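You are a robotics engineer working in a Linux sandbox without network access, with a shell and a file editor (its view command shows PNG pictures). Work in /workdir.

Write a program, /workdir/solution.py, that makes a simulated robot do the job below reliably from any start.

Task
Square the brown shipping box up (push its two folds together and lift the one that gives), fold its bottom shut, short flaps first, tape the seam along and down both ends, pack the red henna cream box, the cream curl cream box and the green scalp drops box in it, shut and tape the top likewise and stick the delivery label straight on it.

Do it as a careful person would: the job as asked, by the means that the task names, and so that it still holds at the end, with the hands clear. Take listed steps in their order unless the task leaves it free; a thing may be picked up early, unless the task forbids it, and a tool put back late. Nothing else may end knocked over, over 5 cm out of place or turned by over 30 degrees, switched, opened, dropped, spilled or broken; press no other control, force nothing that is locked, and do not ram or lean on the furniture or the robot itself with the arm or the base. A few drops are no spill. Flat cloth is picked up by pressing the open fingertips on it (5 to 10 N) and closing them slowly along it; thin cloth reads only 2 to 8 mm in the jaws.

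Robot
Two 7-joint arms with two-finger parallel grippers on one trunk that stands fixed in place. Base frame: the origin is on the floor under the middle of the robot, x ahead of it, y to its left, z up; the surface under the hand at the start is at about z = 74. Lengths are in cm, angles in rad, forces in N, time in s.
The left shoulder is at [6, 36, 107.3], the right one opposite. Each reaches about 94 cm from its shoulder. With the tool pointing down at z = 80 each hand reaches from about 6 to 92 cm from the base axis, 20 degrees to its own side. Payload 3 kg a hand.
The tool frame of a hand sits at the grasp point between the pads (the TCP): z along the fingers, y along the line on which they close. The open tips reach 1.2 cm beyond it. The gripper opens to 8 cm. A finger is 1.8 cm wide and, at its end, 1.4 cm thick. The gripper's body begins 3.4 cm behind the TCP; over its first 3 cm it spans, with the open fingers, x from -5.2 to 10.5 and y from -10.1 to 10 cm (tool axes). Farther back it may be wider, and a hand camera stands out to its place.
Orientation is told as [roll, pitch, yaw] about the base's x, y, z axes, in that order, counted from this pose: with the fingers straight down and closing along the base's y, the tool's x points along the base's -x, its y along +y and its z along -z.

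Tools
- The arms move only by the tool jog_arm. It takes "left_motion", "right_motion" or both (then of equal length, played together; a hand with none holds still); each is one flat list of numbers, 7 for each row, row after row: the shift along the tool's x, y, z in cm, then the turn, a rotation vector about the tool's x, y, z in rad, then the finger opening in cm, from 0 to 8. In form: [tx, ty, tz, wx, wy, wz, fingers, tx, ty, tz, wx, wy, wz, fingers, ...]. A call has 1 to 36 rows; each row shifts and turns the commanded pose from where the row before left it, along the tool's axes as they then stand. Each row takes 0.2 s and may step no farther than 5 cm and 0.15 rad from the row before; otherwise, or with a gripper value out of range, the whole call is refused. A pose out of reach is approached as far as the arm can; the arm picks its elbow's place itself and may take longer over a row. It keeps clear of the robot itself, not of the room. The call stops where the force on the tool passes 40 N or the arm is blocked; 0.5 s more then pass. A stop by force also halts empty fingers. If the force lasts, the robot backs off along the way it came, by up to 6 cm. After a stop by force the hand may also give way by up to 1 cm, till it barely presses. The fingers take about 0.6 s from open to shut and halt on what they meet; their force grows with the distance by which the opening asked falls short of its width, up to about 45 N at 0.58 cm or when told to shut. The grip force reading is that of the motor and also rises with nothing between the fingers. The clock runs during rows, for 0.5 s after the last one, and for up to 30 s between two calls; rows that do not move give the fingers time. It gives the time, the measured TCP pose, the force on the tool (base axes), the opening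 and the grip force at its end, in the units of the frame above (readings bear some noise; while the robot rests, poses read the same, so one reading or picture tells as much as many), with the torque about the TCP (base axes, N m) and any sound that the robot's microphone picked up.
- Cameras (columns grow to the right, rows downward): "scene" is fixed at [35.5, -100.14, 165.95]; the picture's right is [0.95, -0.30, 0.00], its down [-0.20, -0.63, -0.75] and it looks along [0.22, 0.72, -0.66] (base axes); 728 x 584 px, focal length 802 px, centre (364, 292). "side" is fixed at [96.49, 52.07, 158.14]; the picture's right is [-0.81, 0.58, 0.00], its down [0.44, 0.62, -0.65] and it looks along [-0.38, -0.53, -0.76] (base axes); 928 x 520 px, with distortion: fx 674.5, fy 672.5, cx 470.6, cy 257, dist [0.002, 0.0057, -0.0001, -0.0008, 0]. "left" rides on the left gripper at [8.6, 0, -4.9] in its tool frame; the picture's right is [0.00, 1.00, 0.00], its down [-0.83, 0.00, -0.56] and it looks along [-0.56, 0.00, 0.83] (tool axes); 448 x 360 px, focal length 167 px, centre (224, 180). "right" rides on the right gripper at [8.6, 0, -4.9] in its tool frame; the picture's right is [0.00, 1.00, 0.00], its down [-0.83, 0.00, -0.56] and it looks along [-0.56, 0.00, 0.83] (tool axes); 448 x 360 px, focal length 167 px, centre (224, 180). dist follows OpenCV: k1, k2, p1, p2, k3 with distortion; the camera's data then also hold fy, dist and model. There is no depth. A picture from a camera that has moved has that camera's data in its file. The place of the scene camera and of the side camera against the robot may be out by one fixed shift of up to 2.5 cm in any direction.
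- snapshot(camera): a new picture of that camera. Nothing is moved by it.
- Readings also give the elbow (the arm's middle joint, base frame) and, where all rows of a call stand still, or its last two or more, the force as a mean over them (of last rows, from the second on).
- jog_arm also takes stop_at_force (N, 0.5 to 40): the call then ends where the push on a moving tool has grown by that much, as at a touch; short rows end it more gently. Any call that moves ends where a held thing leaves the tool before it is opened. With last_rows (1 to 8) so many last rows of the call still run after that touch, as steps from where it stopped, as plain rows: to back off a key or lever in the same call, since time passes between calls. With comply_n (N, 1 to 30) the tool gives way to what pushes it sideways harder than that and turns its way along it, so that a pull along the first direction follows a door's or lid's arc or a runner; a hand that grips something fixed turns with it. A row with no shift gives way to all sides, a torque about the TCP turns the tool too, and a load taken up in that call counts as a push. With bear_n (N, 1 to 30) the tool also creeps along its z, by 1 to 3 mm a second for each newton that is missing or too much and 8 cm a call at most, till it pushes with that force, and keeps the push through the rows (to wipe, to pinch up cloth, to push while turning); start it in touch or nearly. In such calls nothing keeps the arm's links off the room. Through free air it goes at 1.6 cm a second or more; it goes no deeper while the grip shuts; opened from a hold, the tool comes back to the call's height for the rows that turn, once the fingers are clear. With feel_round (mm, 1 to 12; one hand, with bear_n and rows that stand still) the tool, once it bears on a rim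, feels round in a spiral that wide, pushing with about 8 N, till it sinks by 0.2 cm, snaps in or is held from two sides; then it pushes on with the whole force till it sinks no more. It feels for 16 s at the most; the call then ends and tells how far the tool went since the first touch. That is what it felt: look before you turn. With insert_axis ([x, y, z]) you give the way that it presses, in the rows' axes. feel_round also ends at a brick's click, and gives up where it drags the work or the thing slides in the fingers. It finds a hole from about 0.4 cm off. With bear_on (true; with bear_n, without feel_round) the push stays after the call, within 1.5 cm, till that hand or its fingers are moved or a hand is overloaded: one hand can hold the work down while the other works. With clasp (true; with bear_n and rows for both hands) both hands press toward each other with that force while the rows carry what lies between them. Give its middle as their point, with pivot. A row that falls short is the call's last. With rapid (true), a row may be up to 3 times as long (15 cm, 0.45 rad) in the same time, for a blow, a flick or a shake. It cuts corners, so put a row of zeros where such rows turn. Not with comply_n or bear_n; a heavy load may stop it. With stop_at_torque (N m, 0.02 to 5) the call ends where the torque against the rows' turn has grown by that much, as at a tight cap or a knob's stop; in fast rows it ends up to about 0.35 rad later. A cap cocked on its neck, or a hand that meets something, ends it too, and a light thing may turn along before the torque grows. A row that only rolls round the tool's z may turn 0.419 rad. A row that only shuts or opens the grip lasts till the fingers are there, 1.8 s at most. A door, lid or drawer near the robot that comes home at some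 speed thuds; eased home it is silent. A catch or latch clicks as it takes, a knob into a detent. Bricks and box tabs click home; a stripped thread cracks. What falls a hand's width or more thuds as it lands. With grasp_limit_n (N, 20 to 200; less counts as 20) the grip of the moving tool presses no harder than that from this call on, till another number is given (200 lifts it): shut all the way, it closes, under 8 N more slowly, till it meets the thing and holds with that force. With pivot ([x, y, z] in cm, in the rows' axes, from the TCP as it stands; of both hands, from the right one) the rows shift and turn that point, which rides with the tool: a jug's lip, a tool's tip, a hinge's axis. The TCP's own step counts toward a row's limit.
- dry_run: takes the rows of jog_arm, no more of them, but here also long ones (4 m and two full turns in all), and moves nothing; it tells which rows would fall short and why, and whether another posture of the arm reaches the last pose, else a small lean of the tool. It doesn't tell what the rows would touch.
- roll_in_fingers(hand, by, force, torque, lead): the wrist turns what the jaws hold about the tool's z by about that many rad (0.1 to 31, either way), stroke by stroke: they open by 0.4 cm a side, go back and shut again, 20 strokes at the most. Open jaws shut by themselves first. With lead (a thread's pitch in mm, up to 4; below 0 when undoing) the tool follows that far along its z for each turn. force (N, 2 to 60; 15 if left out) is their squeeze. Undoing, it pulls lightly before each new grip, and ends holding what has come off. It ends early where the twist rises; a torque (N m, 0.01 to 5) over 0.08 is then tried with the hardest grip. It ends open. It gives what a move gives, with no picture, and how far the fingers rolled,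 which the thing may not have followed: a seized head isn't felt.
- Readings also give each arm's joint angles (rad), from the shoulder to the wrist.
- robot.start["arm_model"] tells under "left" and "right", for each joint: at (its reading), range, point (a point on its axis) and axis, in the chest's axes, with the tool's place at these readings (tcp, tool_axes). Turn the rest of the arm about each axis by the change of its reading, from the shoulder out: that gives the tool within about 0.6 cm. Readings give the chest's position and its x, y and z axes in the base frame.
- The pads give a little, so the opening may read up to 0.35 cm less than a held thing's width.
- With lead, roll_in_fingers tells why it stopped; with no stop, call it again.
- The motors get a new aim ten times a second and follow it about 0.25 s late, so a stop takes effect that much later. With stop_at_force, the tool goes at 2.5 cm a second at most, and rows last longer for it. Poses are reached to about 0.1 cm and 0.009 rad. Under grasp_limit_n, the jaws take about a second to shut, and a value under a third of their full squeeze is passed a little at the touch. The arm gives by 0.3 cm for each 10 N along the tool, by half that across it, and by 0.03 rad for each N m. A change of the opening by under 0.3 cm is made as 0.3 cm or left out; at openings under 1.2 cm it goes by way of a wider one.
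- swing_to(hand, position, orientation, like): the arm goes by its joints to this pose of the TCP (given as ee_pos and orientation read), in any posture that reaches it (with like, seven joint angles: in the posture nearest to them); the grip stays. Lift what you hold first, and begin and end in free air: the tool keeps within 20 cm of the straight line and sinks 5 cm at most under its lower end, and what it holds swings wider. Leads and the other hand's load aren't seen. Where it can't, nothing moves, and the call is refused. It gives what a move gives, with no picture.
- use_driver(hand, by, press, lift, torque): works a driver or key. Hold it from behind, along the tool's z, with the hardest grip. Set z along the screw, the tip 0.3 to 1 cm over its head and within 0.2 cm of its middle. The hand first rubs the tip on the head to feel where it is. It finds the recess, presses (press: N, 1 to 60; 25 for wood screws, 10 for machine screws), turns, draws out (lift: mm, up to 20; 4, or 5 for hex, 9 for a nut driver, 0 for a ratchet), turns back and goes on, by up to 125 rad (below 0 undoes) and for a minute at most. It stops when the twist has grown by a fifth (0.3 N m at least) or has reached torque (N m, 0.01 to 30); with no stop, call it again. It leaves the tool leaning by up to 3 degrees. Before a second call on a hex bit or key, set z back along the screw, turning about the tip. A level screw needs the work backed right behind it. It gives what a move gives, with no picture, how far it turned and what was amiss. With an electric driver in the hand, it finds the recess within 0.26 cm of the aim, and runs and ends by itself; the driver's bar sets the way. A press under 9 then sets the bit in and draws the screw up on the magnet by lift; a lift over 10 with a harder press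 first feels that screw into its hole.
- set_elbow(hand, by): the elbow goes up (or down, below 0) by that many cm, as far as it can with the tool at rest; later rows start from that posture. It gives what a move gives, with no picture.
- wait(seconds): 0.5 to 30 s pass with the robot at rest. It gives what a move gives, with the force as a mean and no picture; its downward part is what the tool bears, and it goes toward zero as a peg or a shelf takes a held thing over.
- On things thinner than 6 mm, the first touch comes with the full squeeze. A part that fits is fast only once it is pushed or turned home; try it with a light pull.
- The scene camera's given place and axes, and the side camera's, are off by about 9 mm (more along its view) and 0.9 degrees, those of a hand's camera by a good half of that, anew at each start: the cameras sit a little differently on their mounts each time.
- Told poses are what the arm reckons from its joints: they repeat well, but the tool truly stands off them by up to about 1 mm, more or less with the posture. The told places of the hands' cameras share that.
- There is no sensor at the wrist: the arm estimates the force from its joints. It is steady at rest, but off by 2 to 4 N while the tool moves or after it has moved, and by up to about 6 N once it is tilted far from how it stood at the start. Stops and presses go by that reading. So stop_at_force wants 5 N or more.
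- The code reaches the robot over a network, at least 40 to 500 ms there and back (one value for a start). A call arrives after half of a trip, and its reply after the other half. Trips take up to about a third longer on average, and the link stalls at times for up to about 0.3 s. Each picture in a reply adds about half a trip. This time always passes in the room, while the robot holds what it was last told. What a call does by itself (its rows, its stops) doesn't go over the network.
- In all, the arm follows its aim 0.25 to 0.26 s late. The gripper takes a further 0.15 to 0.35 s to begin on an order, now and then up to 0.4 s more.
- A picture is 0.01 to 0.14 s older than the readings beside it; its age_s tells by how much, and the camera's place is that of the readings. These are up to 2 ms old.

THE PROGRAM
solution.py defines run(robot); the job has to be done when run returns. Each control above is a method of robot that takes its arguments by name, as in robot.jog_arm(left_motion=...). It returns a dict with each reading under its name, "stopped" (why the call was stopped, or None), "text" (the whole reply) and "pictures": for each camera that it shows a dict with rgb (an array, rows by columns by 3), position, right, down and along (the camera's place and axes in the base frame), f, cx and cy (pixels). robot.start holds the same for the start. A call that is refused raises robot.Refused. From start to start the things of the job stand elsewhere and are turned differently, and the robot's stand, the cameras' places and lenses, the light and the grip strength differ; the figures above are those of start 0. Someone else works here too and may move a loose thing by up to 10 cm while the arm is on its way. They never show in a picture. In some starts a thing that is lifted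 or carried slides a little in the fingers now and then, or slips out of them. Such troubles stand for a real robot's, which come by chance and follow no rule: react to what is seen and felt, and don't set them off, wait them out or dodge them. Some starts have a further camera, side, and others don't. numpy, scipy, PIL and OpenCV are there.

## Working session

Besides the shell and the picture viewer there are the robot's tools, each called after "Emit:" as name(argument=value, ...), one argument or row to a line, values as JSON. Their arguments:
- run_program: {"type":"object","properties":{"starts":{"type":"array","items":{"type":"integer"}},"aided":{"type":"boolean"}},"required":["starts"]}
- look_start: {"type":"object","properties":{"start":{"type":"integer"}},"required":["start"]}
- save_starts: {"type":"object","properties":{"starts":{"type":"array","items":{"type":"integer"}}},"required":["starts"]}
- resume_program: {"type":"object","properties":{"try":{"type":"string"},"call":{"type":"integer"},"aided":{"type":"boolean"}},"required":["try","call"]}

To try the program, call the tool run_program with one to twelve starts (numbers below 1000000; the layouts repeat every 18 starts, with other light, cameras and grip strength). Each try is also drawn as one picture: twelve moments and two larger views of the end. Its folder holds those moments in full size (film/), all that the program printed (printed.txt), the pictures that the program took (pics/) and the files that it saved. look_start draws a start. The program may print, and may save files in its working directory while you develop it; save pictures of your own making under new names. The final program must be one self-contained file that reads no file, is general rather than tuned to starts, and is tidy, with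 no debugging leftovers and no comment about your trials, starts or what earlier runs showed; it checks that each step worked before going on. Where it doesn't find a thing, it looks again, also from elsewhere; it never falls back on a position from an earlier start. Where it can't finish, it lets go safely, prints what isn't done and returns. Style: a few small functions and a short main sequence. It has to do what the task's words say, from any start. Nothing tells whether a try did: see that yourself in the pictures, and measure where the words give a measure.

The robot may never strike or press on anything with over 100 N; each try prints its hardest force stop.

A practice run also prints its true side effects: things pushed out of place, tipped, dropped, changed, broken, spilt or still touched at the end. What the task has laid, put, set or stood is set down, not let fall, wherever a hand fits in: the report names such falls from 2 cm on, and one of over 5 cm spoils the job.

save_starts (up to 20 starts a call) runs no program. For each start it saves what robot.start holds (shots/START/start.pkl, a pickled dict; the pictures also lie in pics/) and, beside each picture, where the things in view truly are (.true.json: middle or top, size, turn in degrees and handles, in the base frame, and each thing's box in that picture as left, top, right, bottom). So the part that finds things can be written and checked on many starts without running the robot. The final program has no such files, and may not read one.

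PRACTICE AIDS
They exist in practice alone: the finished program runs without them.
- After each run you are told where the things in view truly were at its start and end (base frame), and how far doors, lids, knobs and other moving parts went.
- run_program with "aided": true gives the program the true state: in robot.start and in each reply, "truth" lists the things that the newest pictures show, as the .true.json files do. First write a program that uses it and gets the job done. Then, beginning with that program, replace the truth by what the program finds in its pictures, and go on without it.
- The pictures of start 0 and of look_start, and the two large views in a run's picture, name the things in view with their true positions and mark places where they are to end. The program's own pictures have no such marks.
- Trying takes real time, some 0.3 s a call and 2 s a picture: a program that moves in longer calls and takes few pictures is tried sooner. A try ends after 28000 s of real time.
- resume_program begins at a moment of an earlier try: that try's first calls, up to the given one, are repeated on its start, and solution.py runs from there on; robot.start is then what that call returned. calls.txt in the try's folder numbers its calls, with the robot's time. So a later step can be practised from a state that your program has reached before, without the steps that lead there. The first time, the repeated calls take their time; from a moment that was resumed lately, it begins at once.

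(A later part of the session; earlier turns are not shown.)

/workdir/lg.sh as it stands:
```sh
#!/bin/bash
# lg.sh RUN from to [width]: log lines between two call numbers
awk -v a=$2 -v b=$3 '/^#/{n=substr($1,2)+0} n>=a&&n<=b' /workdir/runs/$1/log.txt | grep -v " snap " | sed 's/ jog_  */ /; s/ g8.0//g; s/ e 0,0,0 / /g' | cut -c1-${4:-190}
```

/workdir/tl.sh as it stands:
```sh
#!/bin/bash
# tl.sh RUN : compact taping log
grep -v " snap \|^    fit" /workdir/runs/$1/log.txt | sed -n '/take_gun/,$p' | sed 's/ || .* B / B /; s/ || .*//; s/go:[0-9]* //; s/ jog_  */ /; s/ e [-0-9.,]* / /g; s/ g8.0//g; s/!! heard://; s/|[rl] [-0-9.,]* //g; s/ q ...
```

Emit:
run_program(
  starts=[31,32,44,39,38,42],
  aided=true,
)

```text
start 31: the program ran to its end; ended at 440 s after 248 calls; force stops 0; side effects: none; picture: runs/072_start31/film.png
truly, at the start (base frame, cm): brown shipping box middle [59.2, -21.8, 74.2], turned -1.0 degrees; red henna cream box middle [48.0, 1.5, 75.8], turned 91.0 degrees; brown shipping box inside top [59.1, -26.3, 82.8], turned -1.0 degrees; cream curl cream box middle [72.3, 10.1, 75.9], turned -93.0 degrees; green scalp drops box middle [49.9, 19.4, 75.8], turned -23.0 degrees; delivery label middle [68.7, -0.5, 81.5], turned -88.0 degrees; brown shipping box left bottom flap middle [55.6, -30.8, 74.9], turned to 0.0 degrees (shut 90.0, open 0.0); brown shipping box front bottom flap middle [59.1, -31.2, 74.2], turned to 0.0 degrees (shut 90.0, open 0.0); brown shipping box left wall middle [55.7, -21.8, 74.9], turned to 2.0 degrees (shut 90.0, open 0.0); brown shipping box left top flap middle [55.8, -12.8, 74.9], turned to 0.0 degrees (shut 90.0, open 0.0); brown shipping box front top flap middle [59.3, -12.5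, 74.2], turned to 0.0 degrees (shut 90.0, open 0.0); label feeder middle [71.3, -0.4, 77.7], turned -88.0 degrees; brown shipping box back bottom flap middle [76.1, -31.4, 75.2], turned to 0.0 degrees (shut 90.0, open 0.0); brown shipping box back wall middle [76.2, -22.0, 75.2], turned to 178.0 degrees (shut 90.0, open 0.0); brown shipping box back top flap middle [76.3, -12.7, 75.2], turned to 0.0 degrees (shut 90.0, open 0.0)
truly, at the end (base frame, cm): brown shipping box middle [60.5, -28.9, 87.6], turned 31.0 degrees; red henna cream box middle [61.1, 19.0, 75.8], turned -30.0 degrees; brown shipping box inside top [56.1, -21.4, 92.1], turned 31.0 degrees; cream curl cream box middle [72.3, 10.1, 75.9], turned -93.0 degrees; green scalp drops box middle [49.9, 19.4, 75.8], turned -23.0 degrees; delivery label middle [68.7, -0.5, 81.5], turned -88.0 degrees; brown shipping box left bottom flap middle [49.7, -25.4, 92.3], turned to 90.4 degrees (shut 90.0, open 0.0); brown shipping box left wall middle [45.9, -27.5, 87.6], turned to 87.7 degrees (shut 90.0, open 0.0); brown shipping box front bottom flap middle [58.3, -25.2, 92.7], turned to 90.3 degrees (shut 90.0, open 0.0); brown shipping box back bottom flap middle [54.5, -17.4, 92.7], turned to 90.3 degrees (shut 90.0, open 0.0); brown shipping box left top flap middle [45.9, -27.5, 78.7], turned to 0.0 degrees (shut 90.0, open 0.0); brown shipping box front top flap middle [60.5, -28.8, 78.3], turned to 1.3 degrees (shut 90.0, open 0.0); red tape gun middle [74.8, -43.7, 78.9], turned -152.0 degrees; brown shipping box right bottom flap middle [63.1, -17.1, 92.2], turned to 91.7 degrees (shut 90.0, open 0.0); brown shipping box back wall middle [52.3, -13.6, 87.6], turned to 92.3 degrees (shut 90.0, open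 0.0); brown shipping box right wall middle [66.9, -15.1, 87.6], turned to 87.7 degrees (shut 90.0, open 0.0)
truly, parts that move: brown shipping box left bottom flap turns from 90 (shut) to 0 (open) degrees: 0 at the start, 0 to 146.2 on the way, 90.4 at the end; brown shipping box front bottom flap turns from 90 (shut) to 0 (open) degrees: 0 at the start, -4.3 to 90.3 on the way, 90.3 at the end; brown shipping box left wall turns from 90 (shut) to 0 (open) degrees: 2 at the start, 2 to 97.6 on the way, 87.7 at the end; brown shipping box left top flap turns from 90 (shut) to 0 (open) degrees: 0 at the start, 0 to 0 on the way, 0 at the end; brown shipping box front top flap turns from 90 (shut) to 0 (open) degrees: 0 at the start, 0 to 1.3 on the way, 1.3 at the end; brown shipping box back bottom flap turns from 90 (shut) to 0 (open) degrees: 0 at the start, -6.3 to 90.5 on the way, 90.3 at the end; brown shipping box back wall turns from 90 (shut) to 0 (open) degrees: 178 at the start, 82.4 to 178 on the way, 92.3 at the end; brown shipping box back top flap turns from 90 (shut) to 0 (open) degrees: 0 at the start, 0 to 2 on the way, 1.5 at the end
step 5 call 163 trouble: the gun slipped out of the hand
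step 5 call 183 trouble: the gun is not where it was
step 5 call 203 trouble: the gun is not where it was
step 5 call 223 trouble: the gun is not where it was
step 5 call 243 trouble: the gun is not where it was
FAILED 5 taping the bottom call 248

start 32: the program ran to its end; ended at 823 s after 401 calls; force stops 0; side effects: none; picture: runs/072_start32/film.png
truly, at the start (base frame, cm): brown shipping box middle [61.5, -28.6, 74.2], turned -104.0 degrees; red henna cream box middle [65.0, -9.7, 75.8], turned 92.0 degrees; brown shipping box inside top [57.2, -27.5, 82.8], turned -104.0 degrees; cream curl cream box middle [46.5, -3.3, 75.9], turned 152.0 degrees; green scalp drops box middle [47.0, 15.0, 75.8], turned 117.0 degrees; delivery label middle [68.4, 7.3, 81.5], turned -80.0 degrees; brown shipping box back bottom flap middle [48.2, -42.7, 75.2], turned to 0.0 degrees (shut 90.0, open 0.0); brown shipping box front bottom flap middle [52.4, -26.2, 74.2], turned to 0.0 degrees (shut 90.0, open 0.0); brown shipping box left bottom flap middle [53.7, -22.9, 74.9], turned to 0.0 degrees (shut 90.0, open 0.0); brown shipping box right bottom flap middle [47.7, -46.2, 74.5], turned to -0.0 degrees (shut 90.0, open 0.0); brown shipping box back wall middle [57.3, -45.0, 75.2], turned to 178.0 degrees (shut 90.0, open 0.0); label feeder middle [70.9, 7.7, 77.7], turned -80.0 degrees; brown shipping box left wall middle [62.4, -25.2, 74.9], turned to 2.0 degrees (shut 90.0, open 0.0); brown shipping box right wall middle [56.5, -48.4, 74.5], turned to 2.0 degrees (shut 90.0, open 0.0); brown shipping box back top flap middle [66.4, -47.3, 75.2], turned to 0.0 degrees (shut 90.0, open 0.0); brown shipping box front top flap middle [70.6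, -30.9, 74.2], turned to 0.0 degrees (shut 90.0, open 0.0)
truly, at the end (base frame, cm): brown shipping box middle [55.3, -26.0, 79.2], turned -176.0 degrees; red henna cream box middle [54.5, -17.0, 80.1], turned 5.0 degrees; brown shipping box inside top [54.7, -17.3, 74.8], turned -176.0 degrees; cream curl cream box middle [56.9, -16.8, 76.5], turned -176.0 degrees; delivery label middle [55.2, -21.3, 84.5], turned -86.0 degrees; brown shipping box front top flap middle [55.0, -21.6, 84.3], turned to 90.2 degrees (shut 90.0, open 0.0); brown shipping box right top flap middle [46.7, -17.7, 83.9], turned to 89.9 degrees (shut 90.0, open 0.0); red tape gun middle [54.3, -72.0, 76.9], turned 19.0 degrees; brown shipping box left top flap middle [62.4, -16.9, 83.9], turned to 89.9 degrees (shut 90.0, open 0.0); brown shipping box right wall middle [42.4, -18.1, 79.2], turned to 88.6 degrees (shut 90.0, open 0.0); label feeder middle [71.0, 7.7, 77.7], turned -80.0 degrees; brown shipping box back top flap middle [54.1, -13.0, 84.3], turned to 90.2 degrees (shut 90.0, open 0.0); brown shipping box front bottom flap middle [55.0, -21.6, 74.2], turned to 90.0 degrees (shut 90.0, open 0.0); brown shipping box back wall middle [53.8, -8.6, 79.2], turned to 91.4 degrees (shut 90.0, open 0.0)
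truly, parts that move: brown shipping box back bottom flap turns from 90 (shut) to 0 (open) degrees: 0 at the start, -4.3 to 90.4 on the way, 90 at the end; brown shipping box front bottom flap turns from 90 (shut) to 0 (open) degrees: 0 at the start, -5.1 to 90.4 on the way, 90 at the end; brown shipping box left bottom flap turns from 90 (shut) to 0 (open) degrees: 0 at the start, 0 to 149.7 on the way, 89.7 at the end; brown shipping box right bottom flap turns from 90 (shut) to 0 (open) degrees: -0 at the start, -0 to 146.4 on the way, 89.7 at the end; brown shipping box back wall turns from 90 (shut) to 0 (open) degrees: 178 at the start, 83 to 178 on the way, 91.4 at the end; brown shipping box left wall turns from 90 (shut) to 0 (open) degrees: 2 at the start, 2 to 97 on the way, 88.6 at the end; brown shipping box right wall turns from 90 (shut) to 0 (open) degrees: 2 at the start, 2 to 97 on the way, 88.6 at the end; brown shipping box back top flap turns from 90 (shut) to 0 (open) degrees: 0 at the start, -1.5 to 90.3 on the way, 90.2 at the end
done 401 822.6

start 44: the program ran to its end; ended at 864 s after 493 calls; force stops 0; side effects: none; picture: runs/072_start44/film.png
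truly, at the start (base frame, cm): red henna cream box middle [77.5, 14.9, 75.8], turned -92.0 degrees; brown shipping box inside top [60.0, -21.5, 82.8], turned -142.0 degrees; cream curl cream box middle [63.4, -0.2, 75.9], turned -105.0 degrees; green scalp drops box middle [59.2, 12.4, 75.8], turned 29.0 degrees; delivery label middle [89.0, -1.4, 81.5], turned -66.0 degrees; brown shipping box left wall middle [65.5, -22.9, 74.9], turned to 2.0 degrees (shut 90.0, open 0.0); brown shipping box back wall middle [49.5, -35.6, 75.2], turned to 178.0 degrees (shut 90.0, open 0.0); brown shipping box left top flap middle [71.1, -29.9, 74.9], turned to 0.0 degrees (shut 90.0, open 0.0); brown shipping box front top flap middle [68.6, -32.4, 74.2], turned to 0.0 degrees (shut 90.0, open 0.0); brown shipping box left bottom flap middle [60.0, -15.8, 74.9], turned to 0.0 degrees (shut 90.0, open 0.0); brown shipping box front bottom flap middle [57.0, -17.7, 74.2], turned to 0.0 degrees (shut 90.0, open 0.0); brown shipping box back top flap middle [55.3, -42.9, 75.2], turned to 0.0 degrees (shut 90.0, open 0.0); brown shipping box back bottom flap middle [43.6, -28.2, 75.2], turned to 0.0 degrees (shut 90.0, open 0.0); brown shipping box right wall middle [46.7, -37.8, 74.5], turned to 2.0 degrees (shut 90.0, open 0.0); brown shipping box right top flap middle [52.3, -44.8, 74.5], turned to -0.0 degrees (shut 90.0, open 0.0); brown shipping box right bottom flap middle [41.1, -30.7, 74.5], turned to -0.0 degrees (shut 90.0, open 0.0)
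truly, at the end (base frame, cm): brown shipping box middle [48.1, -25.6, 79.2], turned 161.0 degrees; red henna cream box middle [50.8, -17.3, 80.1], turned 162.0 degrees; brown shipping box inside top [50.9, -17.4, 74.8], turned 161.0 degrees; cream curl cream box middle [53.1, -17.9, 76.5], turned 161.0 degrees; green scalp drops box middle [48.0, -16.2, 76.4], turned -20.0 degrees; delivery label middle [89.0, -1.4, 81.5], turned -66.0 degrees; brown shipping box front top flap middle [49.5, -21.5, 84.3], turned to 90.2 degrees (shut 90.0, open 0.0); brown shipping box left top flap middle [58.2, -20.0, 83.9], turned to 90.0 degrees (shut 90.0, open 0.0); brown shipping box right top flap middle [43.4, -14.6, 83.9], turned to 90.0 degrees (shut 90.0, open 0.0); brown shipping box left wall middle [62.3, -21.3, 79.2], turned to 88.8 degrees (shut 90.0, open 0.0); brown shipping box back top flap middle [52.0, -13.1, 84.3], turned to 90.2 degrees (shut 90.0, open 0.0); brown shipping box front bottom flap middle [49.5, -21.5, 74.2], turned to 90.0 degrees (shut 90.0, open 0.0); red tape gun middle [72.4, -62.1, 76.9], turned 11.0 degrees; brown shipping box left bottom flap middle [58.2, -20.0, 74.5], turned to 89.7 degrees (shut 90.0, open 0.0); brown shipping box back wall middle [53.5, -9.1, 79.2], turned to 91.2 degrees (shut 90.0, open 0.0)
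truly, parts that move: brown shipping box left wall turns from 90 (shut) to 0 (open) degrees: 2 at the start, 2 to 96.7 on the way, 88.8 at the end; brown shipping box back wall turns from 90 (shut) to 0 (open) degrees: 178 at the start, 83.3 to 178 on the way, 91.2 at the end; brown shipping box left top flap turns from 90 (shut) to 0 (open) degrees: 0 at the start, -1.4 to 147.6 on the way, 90 at the end; brown shipping box front top flap turns from 90 (shut) to 0 (open) degrees: 0 at the start, -0.2 to 90.2 on the way, 90.2 at the end; brown shipping box left bottom flap turns from 90 (shut) to 0 (open) degrees: 0 at the start, 0 to 145.5 on the way, 89.7 at the end; brown shipping box front bottom flap turns from 90 (shut) to 0 (open) degrees: 0 at the start, -4.7 to 90.5 on the way, 90 at the end; brown shipping box back top flap turns from 90 (shut) to 0 (open) degrees: 0 at the start, -0.1 to 90.3 on the way, 90.2 at the end; brown shipping box back bottom flap turns from 90 (shut) to 0 (open) degrees: 0 at the start, -5.4 to 90.5 on the way, 90 at the end
step 1 call 45 trouble: the cream slipped out of the hand
step 2 call 115 trouble: the box did not stay open
step 12 call 428 trouble: stopped in row 7 (right hand): the arm was blocked (forearm on something outside); the commanded pose is now the measured one
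step 12 call 443 trouble: stopped in row 7 (right hand): the arm was blocked; the commanded pose is now the measured one
step 12 call 458 trouble: stopped in row 7 (right hand): the arm was blocked (forearm on something outside); the commanded pose is now the measured one
step 12 call 473 trouble: stopped in row 8 (right hand): the arm was blocked; the commanded pose is now the measured one
step 12 call 488 trouble: stopped in row 8 (right hand): the arm was blocked (forearm on something outside); the commanded pose is now the measured one
FAILED 12 the label call 493

start 39: the program ran to its end; ended at 781 s after 427 calls; force stops 0; side effects: none; picture: runs/072_start39/film.png
truly, at the start (base frame, cm): brown shipping box middle [62.7, -14.7, 74.2], turned -169.0 degrees; red henna cream box middle [58.5, 1.8, 75.8], turned -82.0 degrees; brown shipping box inside top [61.9, -10.3, 82.8], turned -169.0 degrees; cream curl cream box middle [47.7, 14.0, 75.9], turned 38.0 degrees; green scalp drops box middle [67.9, 13.2, 75.8], turned 25.0 degrees; delivery label middle [77.9, 1.1, 81.5], turned -84.0 degrees; brown shipping box left top flap middle [67.9, -22.9, 74.9], turned to 0.0 degrees (shut 90.0, open 0.0); brown shipping box front top flap middle [64.5, -23.9, 74.2], turned to 0.0 degrees (shut 90.0, open 0.0); brown shipping box left wall middle [66.2, -14.0, 74.9], turned to 2.0 degrees (shut 90.0, open 0.0); brown shipping box left bottom flap middle [64.5, -5.2, 74.9], turned to 0.0 degrees (shut 90.0, open 0.0); brown shipping box back top flap middle [47.9, -27.2, 75.2], turned to 0.0 degrees (shut 90.0, open 0.0); brown shipping box front bottom flap middle [61.0, -5.5, 74.2], turned to 0.0 degrees (shut 90.0, open 0.0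); brown shipping box back wall middle [46.1, -18.0, 75.2], turned to 178.0 degrees (shut 90.0, open 0.0); brown shipping box right top flap middle [44.4, -27.5, 74.5], turned to -0.0 degrees (shut 90.0, open 0.0); brown shipping box right wall middle [42.6, -18.6, 74.5], turned to 2.0 degrees (shut 90.0, open 0.0); shipping box leaflet middle [95.8, -30.2, 87.3], turned -92.0 degrees
truly, at the end (base frame, cm): brown shipping box middle [54.6, -28.0, 79.2], turned -171.0 degrees; red henna cream box middle [53.1, -19.0, 80.1], turned -170.0 degrees; brown shipping box inside top [53.3, -19.5, 74.8], turned -171.0 degrees; cream curl cream box middle [55.4, -18.7, 76.5], turned 8.0 degrees; green scalp drops box middle [49.9, -19.9, 76.5], turned 9.0 degrees; delivery label middle [54.3, -23.2, 84.5], turned -80.0 degrees; brown shipping box front top flap middle [54.0, -23.8, 84.3], turned to 90.2 degrees (shut 90.0, open 0.0); brown shipping box right top flap middle [45.4, -20.7, 83.9], turned to 89.9 degrees (shut 90.0, open 0.0); brown shipping box right wall middle [41.1, -21.4, 79.2], turned to 89.1 degrees (shut 90.0, open 0.0); brown shipping box left top flap middle [60.9, -18.3, 83.9], turned to 89.9 degrees (shut 90.0, open 0.0); brown shipping box back top flap middle [52.3, -15.2, 84.3], turned to 90.2 degrees (shut 90.0, open 0.0); brown shipping box front bottom flap middle [54.0, -23.8, 74.2], turned to 90.0 degrees (shut 90.0, open 0.0); brown shipping box right bottom flap middle [45.4, -20.7, 74.5], turned to 89.7 degrees (shut 90.0, open 0.0)
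truly, parts that move: brown shipping box left top flap turns from 90 (shut) to 0 (open) degrees: 0 at the start, 0 to 147.7 on the way, 89.9 at the end; brown shipping box front top flap turns from 90 (shut) to 0 (open) degrees: 0 at the start, -0.1 to 90.3 on the way, 90.2 at the end; brown shipping box left wall turns from 90 (shut) to 0 (open) degrees: 2 at the start, 2 to 97.4 on the way, 89.1 at the end; brown shipping box left bottom flap turns from 90 (shut) to 0 (open) degrees: 0 at the start, 0 to 145.3 on the way, 89.7 at the end; brown shipping box back top flap turns from 90 (shut) to 0 (open) degrees: 0 at the start, -1.4 to 90.3 on the way, 90.2 at the end; brown shipping box front bottom flap turns from 90 (shut) to 0 (open) degrees: 0 at the start, -4.5 to 90.5 on the way, 90 at the end; brown shipping box back wall turns from 90 (shut) to 0 (open) degrees: 178 at the start, 82.6 to 178 on the way, 90.9 at the end; brown shipping box right top flap turns from 90 (shut) to 0 (open) degrees: -0 at the start, -0 to 145.9 on the way, 89.9 at the end
done 427 780.5

start 38: the program ran to its end; ended at 958 s after 420 calls; force stops 1, the hardest at 45 N; side effects: none; picture: runs/072_start38/film.png
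truly, at the start (base frame, cm): brown shipping box middle [70.6, -16.3, 74.2], turned -79.0 degrees; red henna cream box middle [55.9, 2.2, 75.8], turned -84.0 degrees; brown shipping box inside top [66.2, -17.2, 82.8], turned -79.0 degrees; cream curl cream box middle [44.5, 21.7, 75.9], turned -123.0 degrees; green scalp drops box middle [70.7, 22.1, 75.8], turned 92.0 degrees; delivery label middle [80.2, 10.6, 81.5], turned -77.0 degrees; brown shipping box left bottom flap middle [61.1, -14.6, 74.9], turned to 0.0 degrees (shut 90.0, open 0.0); brown shipping box front bottom flap middle [61.4, -18.1, 74.2], turned to 0.0 degrees (shut 90.0, open 0.0); brown shipping box back bottom flap middle [64.5, -34.8, 75.2], turned to 0.0 degrees (shut 90.0, open 0.0); brown shipping box left wall middle [69.9, -12.9, 74.9], turned to 2.0 degrees (shut 90.0, open 0.0); label feeder middle [82.8, 11.2, 77.7], turned -77.0 degrees; brown shipping box right bottom flap middle [65.6, -38.1, 74.5], turned to -0.0 degrees (shut 90.0, open 0.0); brown shipping box back wall middle [73.8, -33.0, 75.2], turned to 178.0 degrees (shut 90.0, open 0.0); red tape gun middle [53.6, -48.6, 76.9], turned -14.0 degrees
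truly, at the end (base frame, cm): brown shipping box middle [59.0, -22.8, 79.2], turned -151.0 degrees; red henna cream box middle [54.3, -14.9, 80.1], turned -150.0 degrees; brown shipping box inside top [54.8, -15.2, 74.8], turned -151.0 degrees; cream curl cream box middle [56.5, -14.2, 76.5], turned -152.0 degrees; green scalp drops box middle [51.5, -16.6, 76.5], turned -151.0 degrees; delivery label middle [52.9, 15.9, 74.0], turned 22.0 degrees; red tape gun middle [52.5, -48.9, 76.9], turned -14.0 degrees; brown shipping box right top flap middle [47.7, -19.0, 83.9], turned to 90.0 degrees (shut 90.0, open 0.0); brown shipping box front top flap middle [56.9, -19.0, 84.3], turned to 90.2 degrees (shut 90.0, open 0.0); brown shipping box right wall middle [43.9, -21.2, 79.2], turned to 88.5 degrees (shut 90.0, open 0.0); brown shipping box back wall middle [50.2, -7.8, 79.2], turned to 91.5 degrees (shut 90.0, open 0.0); brown shipping box back top flap middle [52.3, -11.6, 84.3], turned to 90.2 degrees (shut 90.0, open 0.0)
truly, parts that move: brown shipping box left bottom flap turns from 90 (shut) to 0 (open) degrees: 0 at the start, 0 to 146.7 on the way, 89.7 at the end; brown shipping box front bottom flap turns from 90 (shut) to 0 (open) degrees: 0 at the start, -4.5 to 90.3 on the way, 90 at the end; brown shipping box back bottom flap turns from 90 (shut) to 0 (open) degrees: 0 at the start, -6.2 to 90.3 on the way, 90 at the end; brown shipping box left wall turns from 90 (shut) to 0 (open) degrees: 2 at the start, 2 to 97.7 on the way, 88.5 at the end; brown shipping box right bottom flap turns from 90 (shut) to 0 (open) degrees: -0 at the start, -0 to 147.9 on the way, 89.7 at the end; brown shipping box back wall turns from 90 (shut) to 0 (open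) degrees: 178 at the start, 82.3 to 178 on the way, 91.5 at the end; brown shipping box right wall turns from 90 (shut) to 0 (open) degrees: 2 at the start, 2 to 97.7 on the way, 88.5 at the end; brown shipping box back top flap turns from 90 (shut) to 0 (open) degrees: 0 at the start, -4.9 to 90.3 on the way, 90.2 at the end
step 12 call 351 trouble: stopped in row 4 (left hand): the force on the tool passed its limit at 45 N (the readings are from after the stop); the commanded pose is now the measured one
step 12 call 365 trouble: the label is not where it was
step 12 call 379 trouble: the label is not where it was
step 12 call 393 trouble: the label is not where it was
step 12 call 415 trouble: the label stayed on the feeder
FAILED 12 the label call 420

start 42: the program ran to its end; ended at 461 s after 241 calls; force stops 2, the hardest at 48 N; side effects: none; picture: runs/072_start42/film.png
truly, at the start (base frame, cm): red henna cream box middle [67.5, -5.2, 75.8], turned -112.0 degrees; brown shipping box inside top [73.9, -28.3, 82.8], turned 165.0 degrees; cream curl cream box middle [52.9, 6.6, 75.9], turned 174.0 degrees; green scalp drops box middle [58.5, 23.1, 75.8], turned 142.0 degrees; delivery label middle [80.2, 2.8, 81.5], turned -93.0 degrees; brown shipping box right top flap middle [50.7, -36.1, 74.5], turned to -0.0 degrees (shut 90.0, open 0.0); brown shipping box right wall middle [53.0, -27.4, 74.5], turned to 2.0 degrees (shut 90.0, open 0.0); brown shipping box back top flap middle [54.0, -37.4, 75.2], turned to 0.0 degrees (shut 90.0, open 0.0); brown shipping box back wall middle [56.4, -28.3, 75.2], turned to 178.0 degrees (shut 90.0, open 0.0); label feeder middle [82.8, 2.6, 77.7], turned -93.0 degrees; brown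 shipping box right bottom flap middle [55.2, -18.7, 74.5], turned to -0.0 degrees (shut 90.0, open 0.0); brown shipping box back bottom flap middle [58.7, -19.2, 75.2], turned to 0.0 degrees (shut 90.0, open 0.0); brown shipping box front top flap middle [70.4, -41.7, 74.2], turned to 0.0 degrees (shut 90.0, open 0.0); brown shipping box left top flap middle [73.9, -42.2, 74.9], turned to 0.0 degrees (shut 90.0, open 0.0); brown shipping box left wall middle [76.2, -33.5, 74.9], turned to 2.0 degrees (shut 90.0, open 0.0); brown shipping box front bottom flap middle [75.2, -23.5, 74.2], turned to 0.0 degrees (shut 90.0, open 0.0)
truly, at the end (base frame, cm): brown shipping box middle [59.3, -22.2, 87.6], turned 32.0 degrees; red henna cream box middle [38.5, 17.4, 75.8], turned 0.0 degrees; brown shipping box inside top [54.7, -14.8, 92.1], turned 32.0 degrees; green scalp drops box middle [59.1, 28.3, 75.8], turned 128.0 degrees; delivery label middle [80.2, 2.8, 81.5], turned -93.0 degrees; red tape gun middle [72.8, -32.9, 76.7], turned -64.0 degrees; brown shipping box front bottom flap middle [57.0, -18.5, 92.7], turned to 90.3 degrees (shut 90.0, open 0.0); brown shipping box front top flap middle [59.3, -22.1, 78.3], turned to 1.1 degrees (shut 90.0, open 0.0); brown shipping box right bottom flap middle [61.5, -10.3, 92.3], turned to 90.0 degrees (shut 90.0, open 0.0); brown shipping box left bottom flap middle [48.4, -19.0, 92.3], turned to 90.0 degrees (shut 90.0, open 0.0); brown shipping box back wall middle [50.6, -7.1, 87.6], turned to 92.3 degrees (shut 90.0, open 0.0); brown shipping box back bottom flap middle [52.9, -10.8, 92.7], turned to 90.3 degrees (shut 90.0, open 0.0); brown shipping box right wall middle [65.2, -8.1, 87.6], turned to 87.7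 degrees (shut 90.0, open 0.0); brown shipping box left wall middle [44.6, -21.2, 87.6], turned to 87.7 degrees (shut 90.0, open 0.0); brown shipping box right top flap middle [65.3, -8.2, 78.7], turned to -0.2 degrees (shut 90.0, open 0.0); shipping box leaflet middle [103.1, -24.8, 87.3], turned -89.0 degrees
truly, parts that move: brown shipping box right top flap turns from 90 (shut) to 0 (open) degrees: -0 at the start, -0.2 to -0 on the way, -0.2 at the end; brown shipping box right wall turns from 90 (shut) to 0 (open) degrees: 2 at the start, 2 to 97.3 on the way, 87.7 at the end; brown shipping box back top flap turns from 90 (shut) to 0 (open) degrees: 0 at the start, 0 to 1.6 on the way, 1.6 at the end; brown shipping box back wall turns from 90 (shut) to 0 (open) degrees: 178 at the start, 82.7 to 178 on the way, 92.3 at the end; brown shipping box right bottom flap turns from 90 (shut) to 0 (open) degrees: -0 at the start, -0.2 to 145.9 on the way, 90 at the end; brown shipping box back bottom flap turns from 90 (shut) to 0 (open) degrees: 0 at the start, -6 to 90.4 on the way, 90.3 at the end; brown shipping box front top flap turns from 90 (shut) to 0 (open) degrees: 0 at the start, 0 to 1.5 on the way, 1.1 at the end; brown shipping box left top flap turns from 90 (shut) to 0 (open) degrees: 0 at the start, 0 to 0 on the way, 0 at the end
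step 2 call 76 trouble: stopped in row 13 (left hand): the force on the tool passed its limit at 48 N (the readings are from after the stop); the commanded pose is now the measured one
step 2 call 92 trouble: stopped in row 2 (right hand): the force on the tool passed its limit at 40 N (the readings are from after the stop); the commanded pose is now the measured one
step 5 call 188 trouble: the gun slipped out of the hand
step 5 call 226 trouble: a pose is out of reach
trouble: a pose is out of reach
trouble: a pose is out of reach
step 5 call 230 trouble: a pose is out of reach
trouble: a pose is out of reach
trouble: a pose is out of reach
step 5 call 234 trouble: a pose is out of reach
trouble: a pose is out of reach
trouble: a pose is out of reach
step 5 call 238 trouble: a pose is out of reach
trouble: a pose is out of reach
trouble: a pose is out of reach
FAILED 5 taping the bottom call 241
```

```bash
cd /workdir; for s in 31 42; do echo == $s; ./tl.sh 072_start$s 150 | head -32 | grep -v "tour\|^XX" | sed '/let_go/,$d'; done; for s in 31 32 44 39 38 42; do grep -h "take_gun.*/\|taped\|roller" runs/072_start$s/log.txt | sed 's/ ||.*//; s/ jog_.* g/ g/' | tr '\n' ';'; echo; done
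```

```text
== 31
#144 take_gun F -1,-1,-1 g4.5
#146 take_gun F 0,0,1 g4.5
#147 take_gun F -0,-1,1 g2.2/26
#148 take_gun F -1,0,-4 g2.2/26 T-0.03 H -4.13,1.73,-0.11 t0
#150 run_gun F 0,0,-2 F 0,0,-4 g2.2/26 T-0.02 H -4.21,1.66,-0.08 t0 B 60.4,-29.2,87.6 y30 t90
#151 run_gun F 1,1,12 g7.9 H -4.13,1.64,-0.06 t0 B 60.4,-29.2,87.6 y30 t90
#152 run_gun F 3,-1,-6 g2.2/26 T0.21 H -4.24,1.71,-0.11 t90 B 60.4,-29.2,87.6 y30 t90
#153 run_gun F 7,2,-4 g2.4/26 T-0.97  rip H -4.13,2.16,-0.21 t88 B 60.2,-29.3,87.8 y30 t90
#154 run_gun F 2,0,-5 g2.2/26 T0.02 H -4.48,1.70,-0.26 t89 B 60.4,-29.2,87.6 y30 t90
#155 run_gun F 1,-1,-3 g2.2/26 T0.12  rip stopped in row 7 (right hand): F changed by as much as was asked H -4.47,1.74,-0.30 t89 B 60.4,-29.1,87.6 y3
    roller 11.37,0.07,1.70
#156 run_gun F 0,0,8 F 3,1,9 g2.2/26 T0.05  rip, rip H -4.49,1.67,-0.30 t89 B 60.3,-29.1,87.6 y30 t90
#157 run_gun F 0,0,-1 H -4.48,1.69,-0.23 t89 B 60.4,-29.1,87.6 y30 t90
#158 run_gun F -2,1,11 H -4.48,1.65,-0.29 t89 B 60.4,-29.2,87.6 y30 t90
#159 run_gun F -1,-2,-4 g2.3/26 T0.53  rip, rip, rip, rip H -4.51,1.56,-0.23 t89 B 60.5,-29.3,87.6 y30 t90
#160 run_gun F 0,-1,-4 g2.3/26 T0.21 H -4.55,1.50,-0.27 t90 B 60.6,-29.2,87.6 y30 t90
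#161 run_gun F -5,-5,-4 g2.3/26 T0.47  rip H -4.60,1.47,-0.28 t91 B 60.9,-29.0,87.6 y31 t90
#163 run_gun F 0,0,-1 F 2,-1,-1 g0.0/18 T-0.02  thud stopped in row 10 (right hand): the held thing left the tool B 60.5,-28.9,87.6 y31 t90
#165 let_jog_  F 2,1,-0 F 1,-1,-1 g0.0/18
#166 let_jog_  F 2,1,-1 F 1,-1,-1
#167 let_swin  F 2,-0,-1
#168 let_swin  F 1,-1,0
#185 let_jog_  F 0,1,-1 F 0,0,-0
#186 let_jog_  F 0,1,-1 F 0,0,0
#187 let_swin  F 2,0,1
== 42
#169 take_gun F 0,2,-1 g4.5 B 59.5,-23.4,87.6 y29 t90
#171 take_gun F 1,2,0 g4.5
#172 take_gun F 0,2,-1 g2.2/32
#173 take_gun F 2,-2,-7 g2.2/32 T-0.10 H -4.24,1.72,0.03 t0
#175 run_gun F 0,0,2 F 1,-1,-6 g2.2/32 T-0.18 H -4.27,1.72,-0.06 t0 B 59.5,-23.4,87.6 y29 t90
#176 run_gun F 1,-1,14 g7.9 H -4.28,1.71,-0.05 t0 B 59.5,-23.4,87.6 y29 t90
#177 run_gun F 2,0,-5 g2.2/32 T0.19 H -4.21,1.77,0.01 t90
#178 run_gun F 6,3,-6 g2.3/32 T-0.93  rip H -4.15,2.05,-0.08 t89 B 59.4,-23.5,87.8 y29 t90
#179 run_gun F 2,3,-5 g2.2/32 T0.29 H -4.29,1.75,-0.07 t90 B 59.5,-23.4,87.6 y29 t90
#180 run_gun F 0,1,-3 g2.2/32 T0.19  rip stopped in row 7 (right hand): F changed by as much as was asked H -4.37,1.74,-0.03 t90
    roller 11.26,0.23,1.58
#181 run_gun F 1,-1,13 F 5,2,9 g2.2/32 T0.35  rip, rip H -4.35,1.81,0 t90 B 59.5,-23.3,87.6 y29 t90
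#182 run_gun F -1,0,1 H -4.35,1.80,-0.04 t90
#183 run_gun F -1,1,15 H -4.35,1.75,-0.07 t89 B 59.5,-23.4,87.6 y29 t90
#184 run_gun F -1,0,-4 g2.2/32 T1.07  rip, rip, rip, rip, rip H -4.51,1.66,-0.10 t89 B 59.7,-23.3,87.6 y30 t90
#185 run_gun F 2,1,-3 g2.2/32 T0.46 H -4.49,1.57,-0.10 t90 B 59.8,-23.2,87.6 y30 t90
#186 run_gun F -7,-3,-2 g2.2/32 T0.70  rip H -4.47,1.49,-0.11 t90 B 60.1,-23.0,87.6 y31 t90
#188 run_gun F 2,1,0 F 1,0,-1 g0.0/24 T0.06  thud stopped in row 10 (right hand): the held thing left the tool B 59.6,-23.0,87.6 y30 t90
#190 let_jog_  F -1,1,1 F 1,2,-1 g0.0/23
#191 let_jog_  F -1,1,1 F 1,2,-1
#192 let_swin  F 0,-1,1
#193 let_swin  F 1,-1,-1
#209 watch F 0,0,0 F 2,2,-4
#210 watch F 0,2,0 F 1,0,-1
    box 92.65 55.6,-15.4,29.9,3.0,90.2,89.7,90.0,90.5 err 0.1,0,-0.1,1.2
#213 tape swin  F 0,-1,2 B 59.6,-23.0,87.6 y30 t90
#147 take_gun:1025 g2.2/26;#148 take_gun:1029 g2.2/26 T-0.03 H -4.13,1.73,-0.11 t0;    roller 11.37,0.07,1.70;
#139 take_gun:1025 g2.2/41;#140 take_gun:1029 g2.2/41 T-0.01 H -4.29,1.72,-0.02 t0;    roller 11.18,0.01,1.59;    taped True True True rip rip rip rip rip rip rip rip rip snap;#323 take_gun:1025 g2.2/41;#324 take_gun:1029 g2.2/41 T-0.16 H -4.05,1.79,0.14 t0;    roller 11.40,-0.18,1.43;    taped True True True rip rip rip rip rip rip rip rip rip snap rip rip rip rip rip rip rip rip rip snap;
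#196 take_gun:1025 g2.2/41;#197 take_gun:1029 g2.2/41 T0.12 H -4.43,1.76,0.06 t0;    roller 11.17,0.03,1.60;    taped True True True thud rip rip rip rip rip rip rip rip rip snap;#380 take_gun:1025 g2.2/41;#381 take_gun:1029 g2.2/42 T-0.05 H -4.32,1.78,-0.03 t0;    roller 11.48,-0.02,1.55;    taped True True True thud rip rip rip rip rip rip rip rip rip snap rip rip rip rip rip rip rip rip rip snap;
#157 take_gun:1025 g2.2/34;#158 take_gun:1029 g2.2/34 T-0.17 H -4.20,1.79,0 t1;    roller 11.24,0.05,1.39;    taped True True True rip rip rip rip rip rip rip rip rip rip snap;#349 take_gun:1025 g2.2/34;#350 take_gun:1029 g2.2/34 T-0.06 H -4.28,1.79,-0.01 t0;    roller 11.37,0.05,1.55;    taped True True True rip rip rip rip rip rip rip rip rip rip snap rip rip rip rip rip rip rip rip rip rip snap;
#123 take_gun:1025 g2.2/36;#124 take_gun:1029 g2.2/36 T-0.16 H -4.26,1.73,-0.04 t0;    roller 11.13,0.18,1.71;    taped True True True rip rip rip rip rip rip rip rip rip snap;#310 take_gun:1025 g2.2/36;#311 take_gun:1029 g2.2/36 T-0.03 H -4.48,1.76,-0.06 t0;    roller 11.17,0.15,1.94;    taped True True True rip rip rip rip rip rip rip rip rip snap rip rip rip rip rip rip rip rip rip snap;
#172 take_gun:1025 g2.2/32;#173 take_gun:1029 g2.2/32 T-0.10 H -4.24,1.72,0.03 t0;    roller 11.26,0.23,1.58;#223 take_gun:1025 g2.2/32;#224 take_gun:1029 g2.2/32 T-0.19 H -4.28,1.81,0.13 t0;
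```

```bash
cd /workdir; grep -n "def run_gun" -A22 bak/src_059/f_box.py | grep -n "rolling" ; for s in 32 44 39 38; do echo == $s; ./tl.sh 072_start$s 150 | grep run_gun | awk '{a[NR]=$0} END{for(i=9;i<=13;i++)print a[i]; for(i=22;i<=26;i++)print a[i]}' | sed 's/ B .*//; s/run_gun //'; done
```

```text
== 32
#150 F 1,2,15 H -4.36,1.69,0.01 t90
#151 F -4,-5,-5 g2.2/41 T1.01  rip, rip, rip, rip H -4.43,1.60,-0.02 t90
#152 F -1,-2,-4 g2.2/41 T0.19 H -4.38,1.70,-0.06 t90
#153 F -8,-6,-2 g2.2/41 T0.78  rip H -4.40,1.65,0 t90
#155 F 1,-1,1 F 0,-1,-6 g2.2/41 T0.30 H -4.30,1.67,-0.03 t89
#334 F 0,2,15 H -4.18,1.68,0.03 t90
#335 F -5,-4,-4 g2.2/40 T1.08  rip, rip, rip, rip H -4.22,1.63,0.06 t90
#336 F 0,-1,-5 g2.2/41 T0.17 H -4.21,1.69,0.10 t90
#337 F -9,-7,-3 g2.2/41 T0.64  rip H -4.14,1.68,0 t90
#339 F 2,1,0 F 0,-2,-5 g2.2/41 T0.09 H -4.18,1.66,0.05 t90
== 44
#207 F -4,0,13 H -4.39,1.77,0.18 t90
#208 F -6,-2,-5 g2.2/41 T0.46  rip, rip, rip, rip H -4.37,1.63,0.07 t90
#209 F -1,2,-6 g2.2/41 T-0.21 H -4.40,1.64,0.11 t90
#210 F -8,-3,-4 g2.2/41 T0.08  rip H -4.37,1.67,0.15 t90
#212 F -1,-1,-1 F -0,1,-6 g2.2/40 T-0.41 H -4.39,1.75,0.10 t90
#391 F -7,5,15 H -4.34,1.76,0.05 t90
#392 F -5,-2,-5 g2.2/42 T0.46  rip, rip, rip, rip H -4.40,1.64,-0.05 t90
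#393 F 0,0,-7 g2.2/41 T-0.29 H -4.32,1.66,-0.02 t90
#394 F -12,-7,-5 g2.2/41 T0.34  rip H -4.28,1.69,0 t90
#396 F -1,-2,0 F -2,1,-6 g2.2/41 T-0.28 H -4.27,1.69,-0.02 t90
== 39
#168 F -2,1,15 H -4.18,1.76,0.20 t90
#169 F -5,1,-2 g2.3/34 T0.90  rip, rip, rip, rip H -4.35,1.55,0.06 t90
#170 F -2,2,-4 g2.3/34 T0.21  rip H -4.24,1.54,0.06 t90
#171 F -9,-3,-2 g2.3/34 T0.57  rip H -4.32,1.53,0.02 t90
#173 F 1,-2,0 F -2,2,-3 g2.2/34 T0.08 H -4.22,1.75,0.14 t90
#360 F -4,4,17 H -4.37,1.74,0.04 t90
#361 F -4,-1,-2 g2.3/34 T0.97  rip, rip, rip, rip H -4.45,1.57,0.07 t90
#362 F -1,2,-2 g2.3/34 T0.55  rip H -4.48,1.53,0.03 t90
#363 F -12,-4,-0 g2.3/34 T0.95  rip H -4.44,1.59,-0.01 t90
#365 F 0,-1,1 F -2,1,-2 g2.2/34 T0.12 H -4.42,1.74,0.05 t90
== 38
#134 F 2,2,13 H -4.45,1.72,-0.10 t90
#135 F -6,-5,-0 g2.2/36 T0.89  rip, rip, rip, rip H -4.37,1.53,-0.11 t90
#136 F -2,-2,-1 g2.2/36 T0.18 H -4.37,1.56,-0.03 t90
#137 F -8,-7,0 g2.2/36 T0.56  rip H -4.35,1.48,-0.11 t90
#139 F 2,0,-2 F -3,-2,-3 g2.2/35 T-0.03 H -4.47,1.66,-0.08 t90
#321 F -4,4,14 H -4.70,1.67,-0.13 t90
#322 F -5,-5,-2 g2.2/36 T0.81  rip, rip, rip, rip H -4.60,1.50,-0.11 t90
#323 F 0,-4,-2 g2.2/36 T0.22 H -4.63,1.42,-0.12 t90
#324 F -10,-9,-1 g2.2/36 T0.73  rip H -4.60,1.50,-0.12 t90
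#326 F 1,0,-1 F -3,-3,-4 g2.2/36 T-0.12 H -4.73,1.60,-0.13 t90
```

```bash
cd /workdir; ls runs/072_start31 runs/072_start31/pics | head -80 | tr '\n' ' '; ls start0 start0/pics; cat start0/pics/000_scene.json | head -c 600
```

```text
runs/072_start31: calls.txt film film.png log.txt n015_survey.pkl n026_held_red.pkl n089_box.pkl n101_box.pkl n105_box.pkl n114_box.pkl n123_box.pkl n127_box.pkl n136_box.pkl n145_gun.pkl n149_gun.pkl pics printed.txt solution.py state0.pkl state1.pkl state2.pkl state3.pkl state4.pkl state5.pkl  runs/072_start31/pics: 000_left.json 000_left.png 000_right.json 000_right.png 000_scene.json 000_scene.png 000_side.json 000_side.png 002_left.json 002_left.png 003_right.json 003_right.png 005_left.json 005_left.png 006_right.json 006_right.png 009_left.json 009_left.png 010_right.json 010_right.png 012_left.json 012_left.png 013_right.json 013_right.png 016_left.json 016_left.png 017_right.json 017_right.png 023_left.json 023_left.png 025_left.json 025_left.png 031_left.json 031_left.png 038_left.json 038_left.png 043_right.json 043_right.png 046_right.json 046_right.png 054_right.json 054_right.png 059_right.json 059_right.png 061_right.json 061_right.png 069_right.json 069_right.png 074_right.json 074_right.png 076_right.json 076_right.png 084_right.json start0:
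pics

start0/pics:
000_left.json
000_left.png
000_right.json
000_right.png
000_scene.json
000_scene.png
000_side.json
000_side.png
{"position": [35.5, -100.14, 165.95], "right": [0.9545, -0.2984, 0.0], "down": [-0.1966, -0.629, -0.7521], "along": [0.2244, 0.7179, -0.659], "f": 802.3, "cx": 364.0, "cy": 292.0, "age_s": 0.115}
```

```bash
cd /workdir; grep -n "def run_gun" -A26 bak/src_059/f_box.py | cut -c1-190; for s in 32 39 38; do grep -n "snap" runs/072_start$s/log.txt | grep -v " snap [lrs]" | sed 's/.*\(#[0-9]*\) \([a-z_]*:[0-9]*\).*!!/\1 \2/; s/||.*//' | cut -c1-150; done;  for r in 059_start2 063_start12 063_start1 070_start13; do ./tl.sh $r 150 | grep -B3 "snap" | head -4; done
```

```text
#154 run_gun:1064 heard: snap H -4.42,1.63,0.02 t89 
211:    taped True True True rip rip rip rip rip rip rip rip rip snap
#338 run_gun:1064 heard: snap H -4.13,1.65,0.03 t90 
#172 run_gun:1064 heard: snap H -4.23,1.76,0.07 t90 
232:    taped True True True rip rip rip rip rip rip rip rip rip rip snap
#364 run_gun:1064 heard: snap H -4.37,1.68,0.03 t90
#138 run_gun:1064 heard: snap H -4.41,1.62,-0.14 t90 
195:    taped True True True rip rip rip rip rip rip rip rip rip snap
#325 run_gun:1064 heard: snap H -4.75,1.65,-0.16 t90
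#309 tape F -3,-1,-0 H -5.4,1.7,0 t90
#310 tape F -4,6,17 H -5.4,1.7,0 t90
#311 tape F -3,-4,-1 g2.2  rip, rip, rip, rip H -5.5,1.5,0 t90
#312 tape F -4,-5,-2 g2.2  rip, snap, rip H -5.5,1.5,0.1 t90
#172 check_tape F 1,1,0 F -2,2,2
#174 check_tape F 3,1,-1 F 0,0,0
#176 check_tape F -1,1,1
    taped True True True rip rip rip rip rip rip rip rip rip snap
#161 check_tape F 0,1,-2 F 1,0,1
#163 check_tape F -0,0,-1 F 0,-1,0
#165 check_tape F 1,1,0
    taped True True True rip rip rip rip rip rip rip rip rip rip snap
#171 check_tape F -1,0,-1 E23,18,129 F -1,3,1 E4,-34,140
#173 check_tape F -1,-1,1 E8,29,139 F 2,3,1 E29,-34,130
#175 check_tape F 0,4,1 E27,-37,133
    taped True True True rip rip rip rip rip rip rip rip snap
```

```bash
cd /workdir; sed -i 's/grep -v " snap \\|/grep -v " snap [lrs]\\|/' tl.sh; sed -i 's/grep -v " snap "/grep -v " snap [lrs]"/' lg.sh; ./lg.sh 072_start31 159 163 330; ./lg.sh 072_start42 184 188 330; ./lg.sh 072_start32 151 155 330; sed -n 1060,1066p runs/072_start31/solution.py | cut -c1-150
```

```text
#159 run_gun:1062 |r 33.2,-35.3,104.8 e 0,-0.1,-0.1 F -1,-2,-4 g2.3/26 T0.53 !! heard: rip, rip, rip, rip H -4.51,1.56,-0.23 t89 || W=88 lb=94 rb=96 B 60.5,-29.3,87.6 y30 t90
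#160 run_gun:1062 |r 29.2,-37.6,97.6 e 0.1,-0.1,0 F 0,-1,-4 g2.3/26 T0.21 H -4.55,1.50,-0.27 t90 || W=88 lb=91 rb=95 B 60.6,-29.2,87.6 y30 t90
#161 run_gun:1063 |r 29.8,-37.3,94.3 e -0.2,-0.2,-0.1 F -5,-5,-4 g2.3/26 T0.47 !! heard: rip H -4.60,1.47,-0.28 t91 || W=88 lb=91 rb=94 B 60.9,-29.0,87.6 y31 t90
#162 run_gun:1064 |r 40.2,-31.2,114.3 e 0.1,-0.1,-0.1 F 1,0,-5 g2.2/26 T0.08 !! heard: snap H -4.61,1.62,-0.30 t88 || W=88 rb=92 B 60.8,-29.0,87.6 y31 t90
#163 run_gun:1065 |l 48.6,-10.1,103.5 e 3.2,-5.2,-5.2 F 0,0,-1 |r 57.8,-46.4,114.1 e 0.1,0,-0.1 F 2,-1,-1 g0.0/18 T-0.02 !! heard: thud stopped in row 10 (right hand): the held thing left the tool || W=88 rb=92 B 60.5,-28.9,87.6 y31 t90
XX go:161 <- run_gun:1065 <- tape:1074 Trouble('the gun slipped out of the hand')
#184 run_gun:1062 |r 31.9,-28.9,104.6 e -0.2,-0.1,-0.2 F -1,0,-4 g2.2/32 T1.07 !! heard: rip, rip, rip, rip, rip H -4.51,1.66,-0.10 t89 || W=88 rb=93 B 59.7,-23.3,87.6 y30 t90
#185 run_gun:1062 |r 28.0,-31.1,97.5 e -0.1,0,-0.1 F 2,1,-3 g2.2/32 T0.46 H -4.49,1.57,-0.10 t90 || W=88 rb=92 B 59.8,-23.2,87.6 y30 t90
#186 run_gun:1063 |r 28.6,-30.8,94.3 e -0.3,-0.1,-0.1 F -7,-3,-2 g2.2/32 T0.70 !! heard: rip H -4.47,1.49,-0.11 t90 || W=88 rb=92 B 60.1,-23.0,87.6 y31 t90
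#187 run_gun:1064 |r 39.1,-24.8,114.1 e 0,0.1,-0.1 F 1,1,-4 g2.2/32 T0.35 !! heard: snap H -4.46,1.72,-0.16 t88 || W=88 B 59.9,-23.1,87.6 y30 t90
#188 run_gun:1065 |l 48.2,-4.5,103.1 e 3.4,-5.8,-5.5 F 2,1,0 |r 56.3,-40.5,114.1 e 0,-0.1,0 F 1,0,-1 g0.0/24 T0.06 !! heard: thud stopped in row 10 (right hand): the held thing left the tool || W=88 bt=2 B 59.6,-23.0,87.6 y30 t90
XX go:161 <- run_gun:1065 <- tape:1074 Trouble('the gun slipped out of the hand')
#151 run_gun:1062 |r 31.7,-29.5,104.7 e -0.1,-0.2,-0.1 F -4,-5,-5 g2.2/41 T1.01 !! heard: rip, rip, rip, rip H -4.43,1.60,-0.02 t90 || W=88 lb=92 rb=95 B 59.3,-23.7,87.6 y30 t90
#152 run_gun:1062 |r 27.9,-31.9,97.6 e 0.1,-0.2,0 F -1,-2,-4 g2.2/41 T0.19 H -4.38,1.70,-0.06 t90 || W=88 lb=92 rb=94 B 59.5,-23.6,87.6 y31 t90
#153 run_gun:1063 |r 28.4,-31.4,94.3 e -0.2,-0.2,0 F -8,-6,-2 g2.2/41 T0.78 !! heard: rip H -4.40,1.65,0 t90 || W=88 lb=91 rb=93 B 59.9,-23.3,87.6 y32 t90
#154 run_gun:1064 |r 38.8,-25.4,114.2 e 0.1,-0.1,0 F 0,-2,-6 g2.2/41 T0.27 !! heard: snap H -4.42,1.63,0.02 t89 || W=88 rb=92 B 59.7,-23.4,87.6 y32 t90
#155 run_gun:1065 |l 44.0,0.9,108.6 e 0,0,-0.1 F 1,-1,1 |r 56.2,-40.7,114.0 e 0.1,-0.1,-0.1 F 0,-1,-6 g2.2/41 T0.30 H -4.30,1.67,-0.03 t89 || W=88 rb=91 B 59.5,-23.3,87.6 y32 t90
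    bot.go([box(-9, 0, 5), box(-9, 12, 8, rx(-15) @ down(-45)), box(-2, 10, 5, rx(-17) @ down(-90)), box(-1, 7.6, 2.5)])
    bot.go([box(-1, 7.6, .95)], step=.5)
    bot.go(right=rolling((-11.9, 1.15, 4), (-12.8, 1.4, 10), (-13.7, .8, 45), (-13.7, -.3, 84)), step=1, turn=7)
    bot.go(right=rolling((-12.8, -.4, 84), (-12.75, -3.6, 84)), step=.8)
    bot.go(right=rolling((-14, -3.6, 80), (-16, -3.6, 58), (-18.5, -3.6, 25), (-19, -3.6, 10), (-19, 3, 10)), step=1, turn=7)
    bot.go([box(-1, 10, 8), box(-1, 20, 16)], rolling((-10, 3, 15, -22)), step=3)
```

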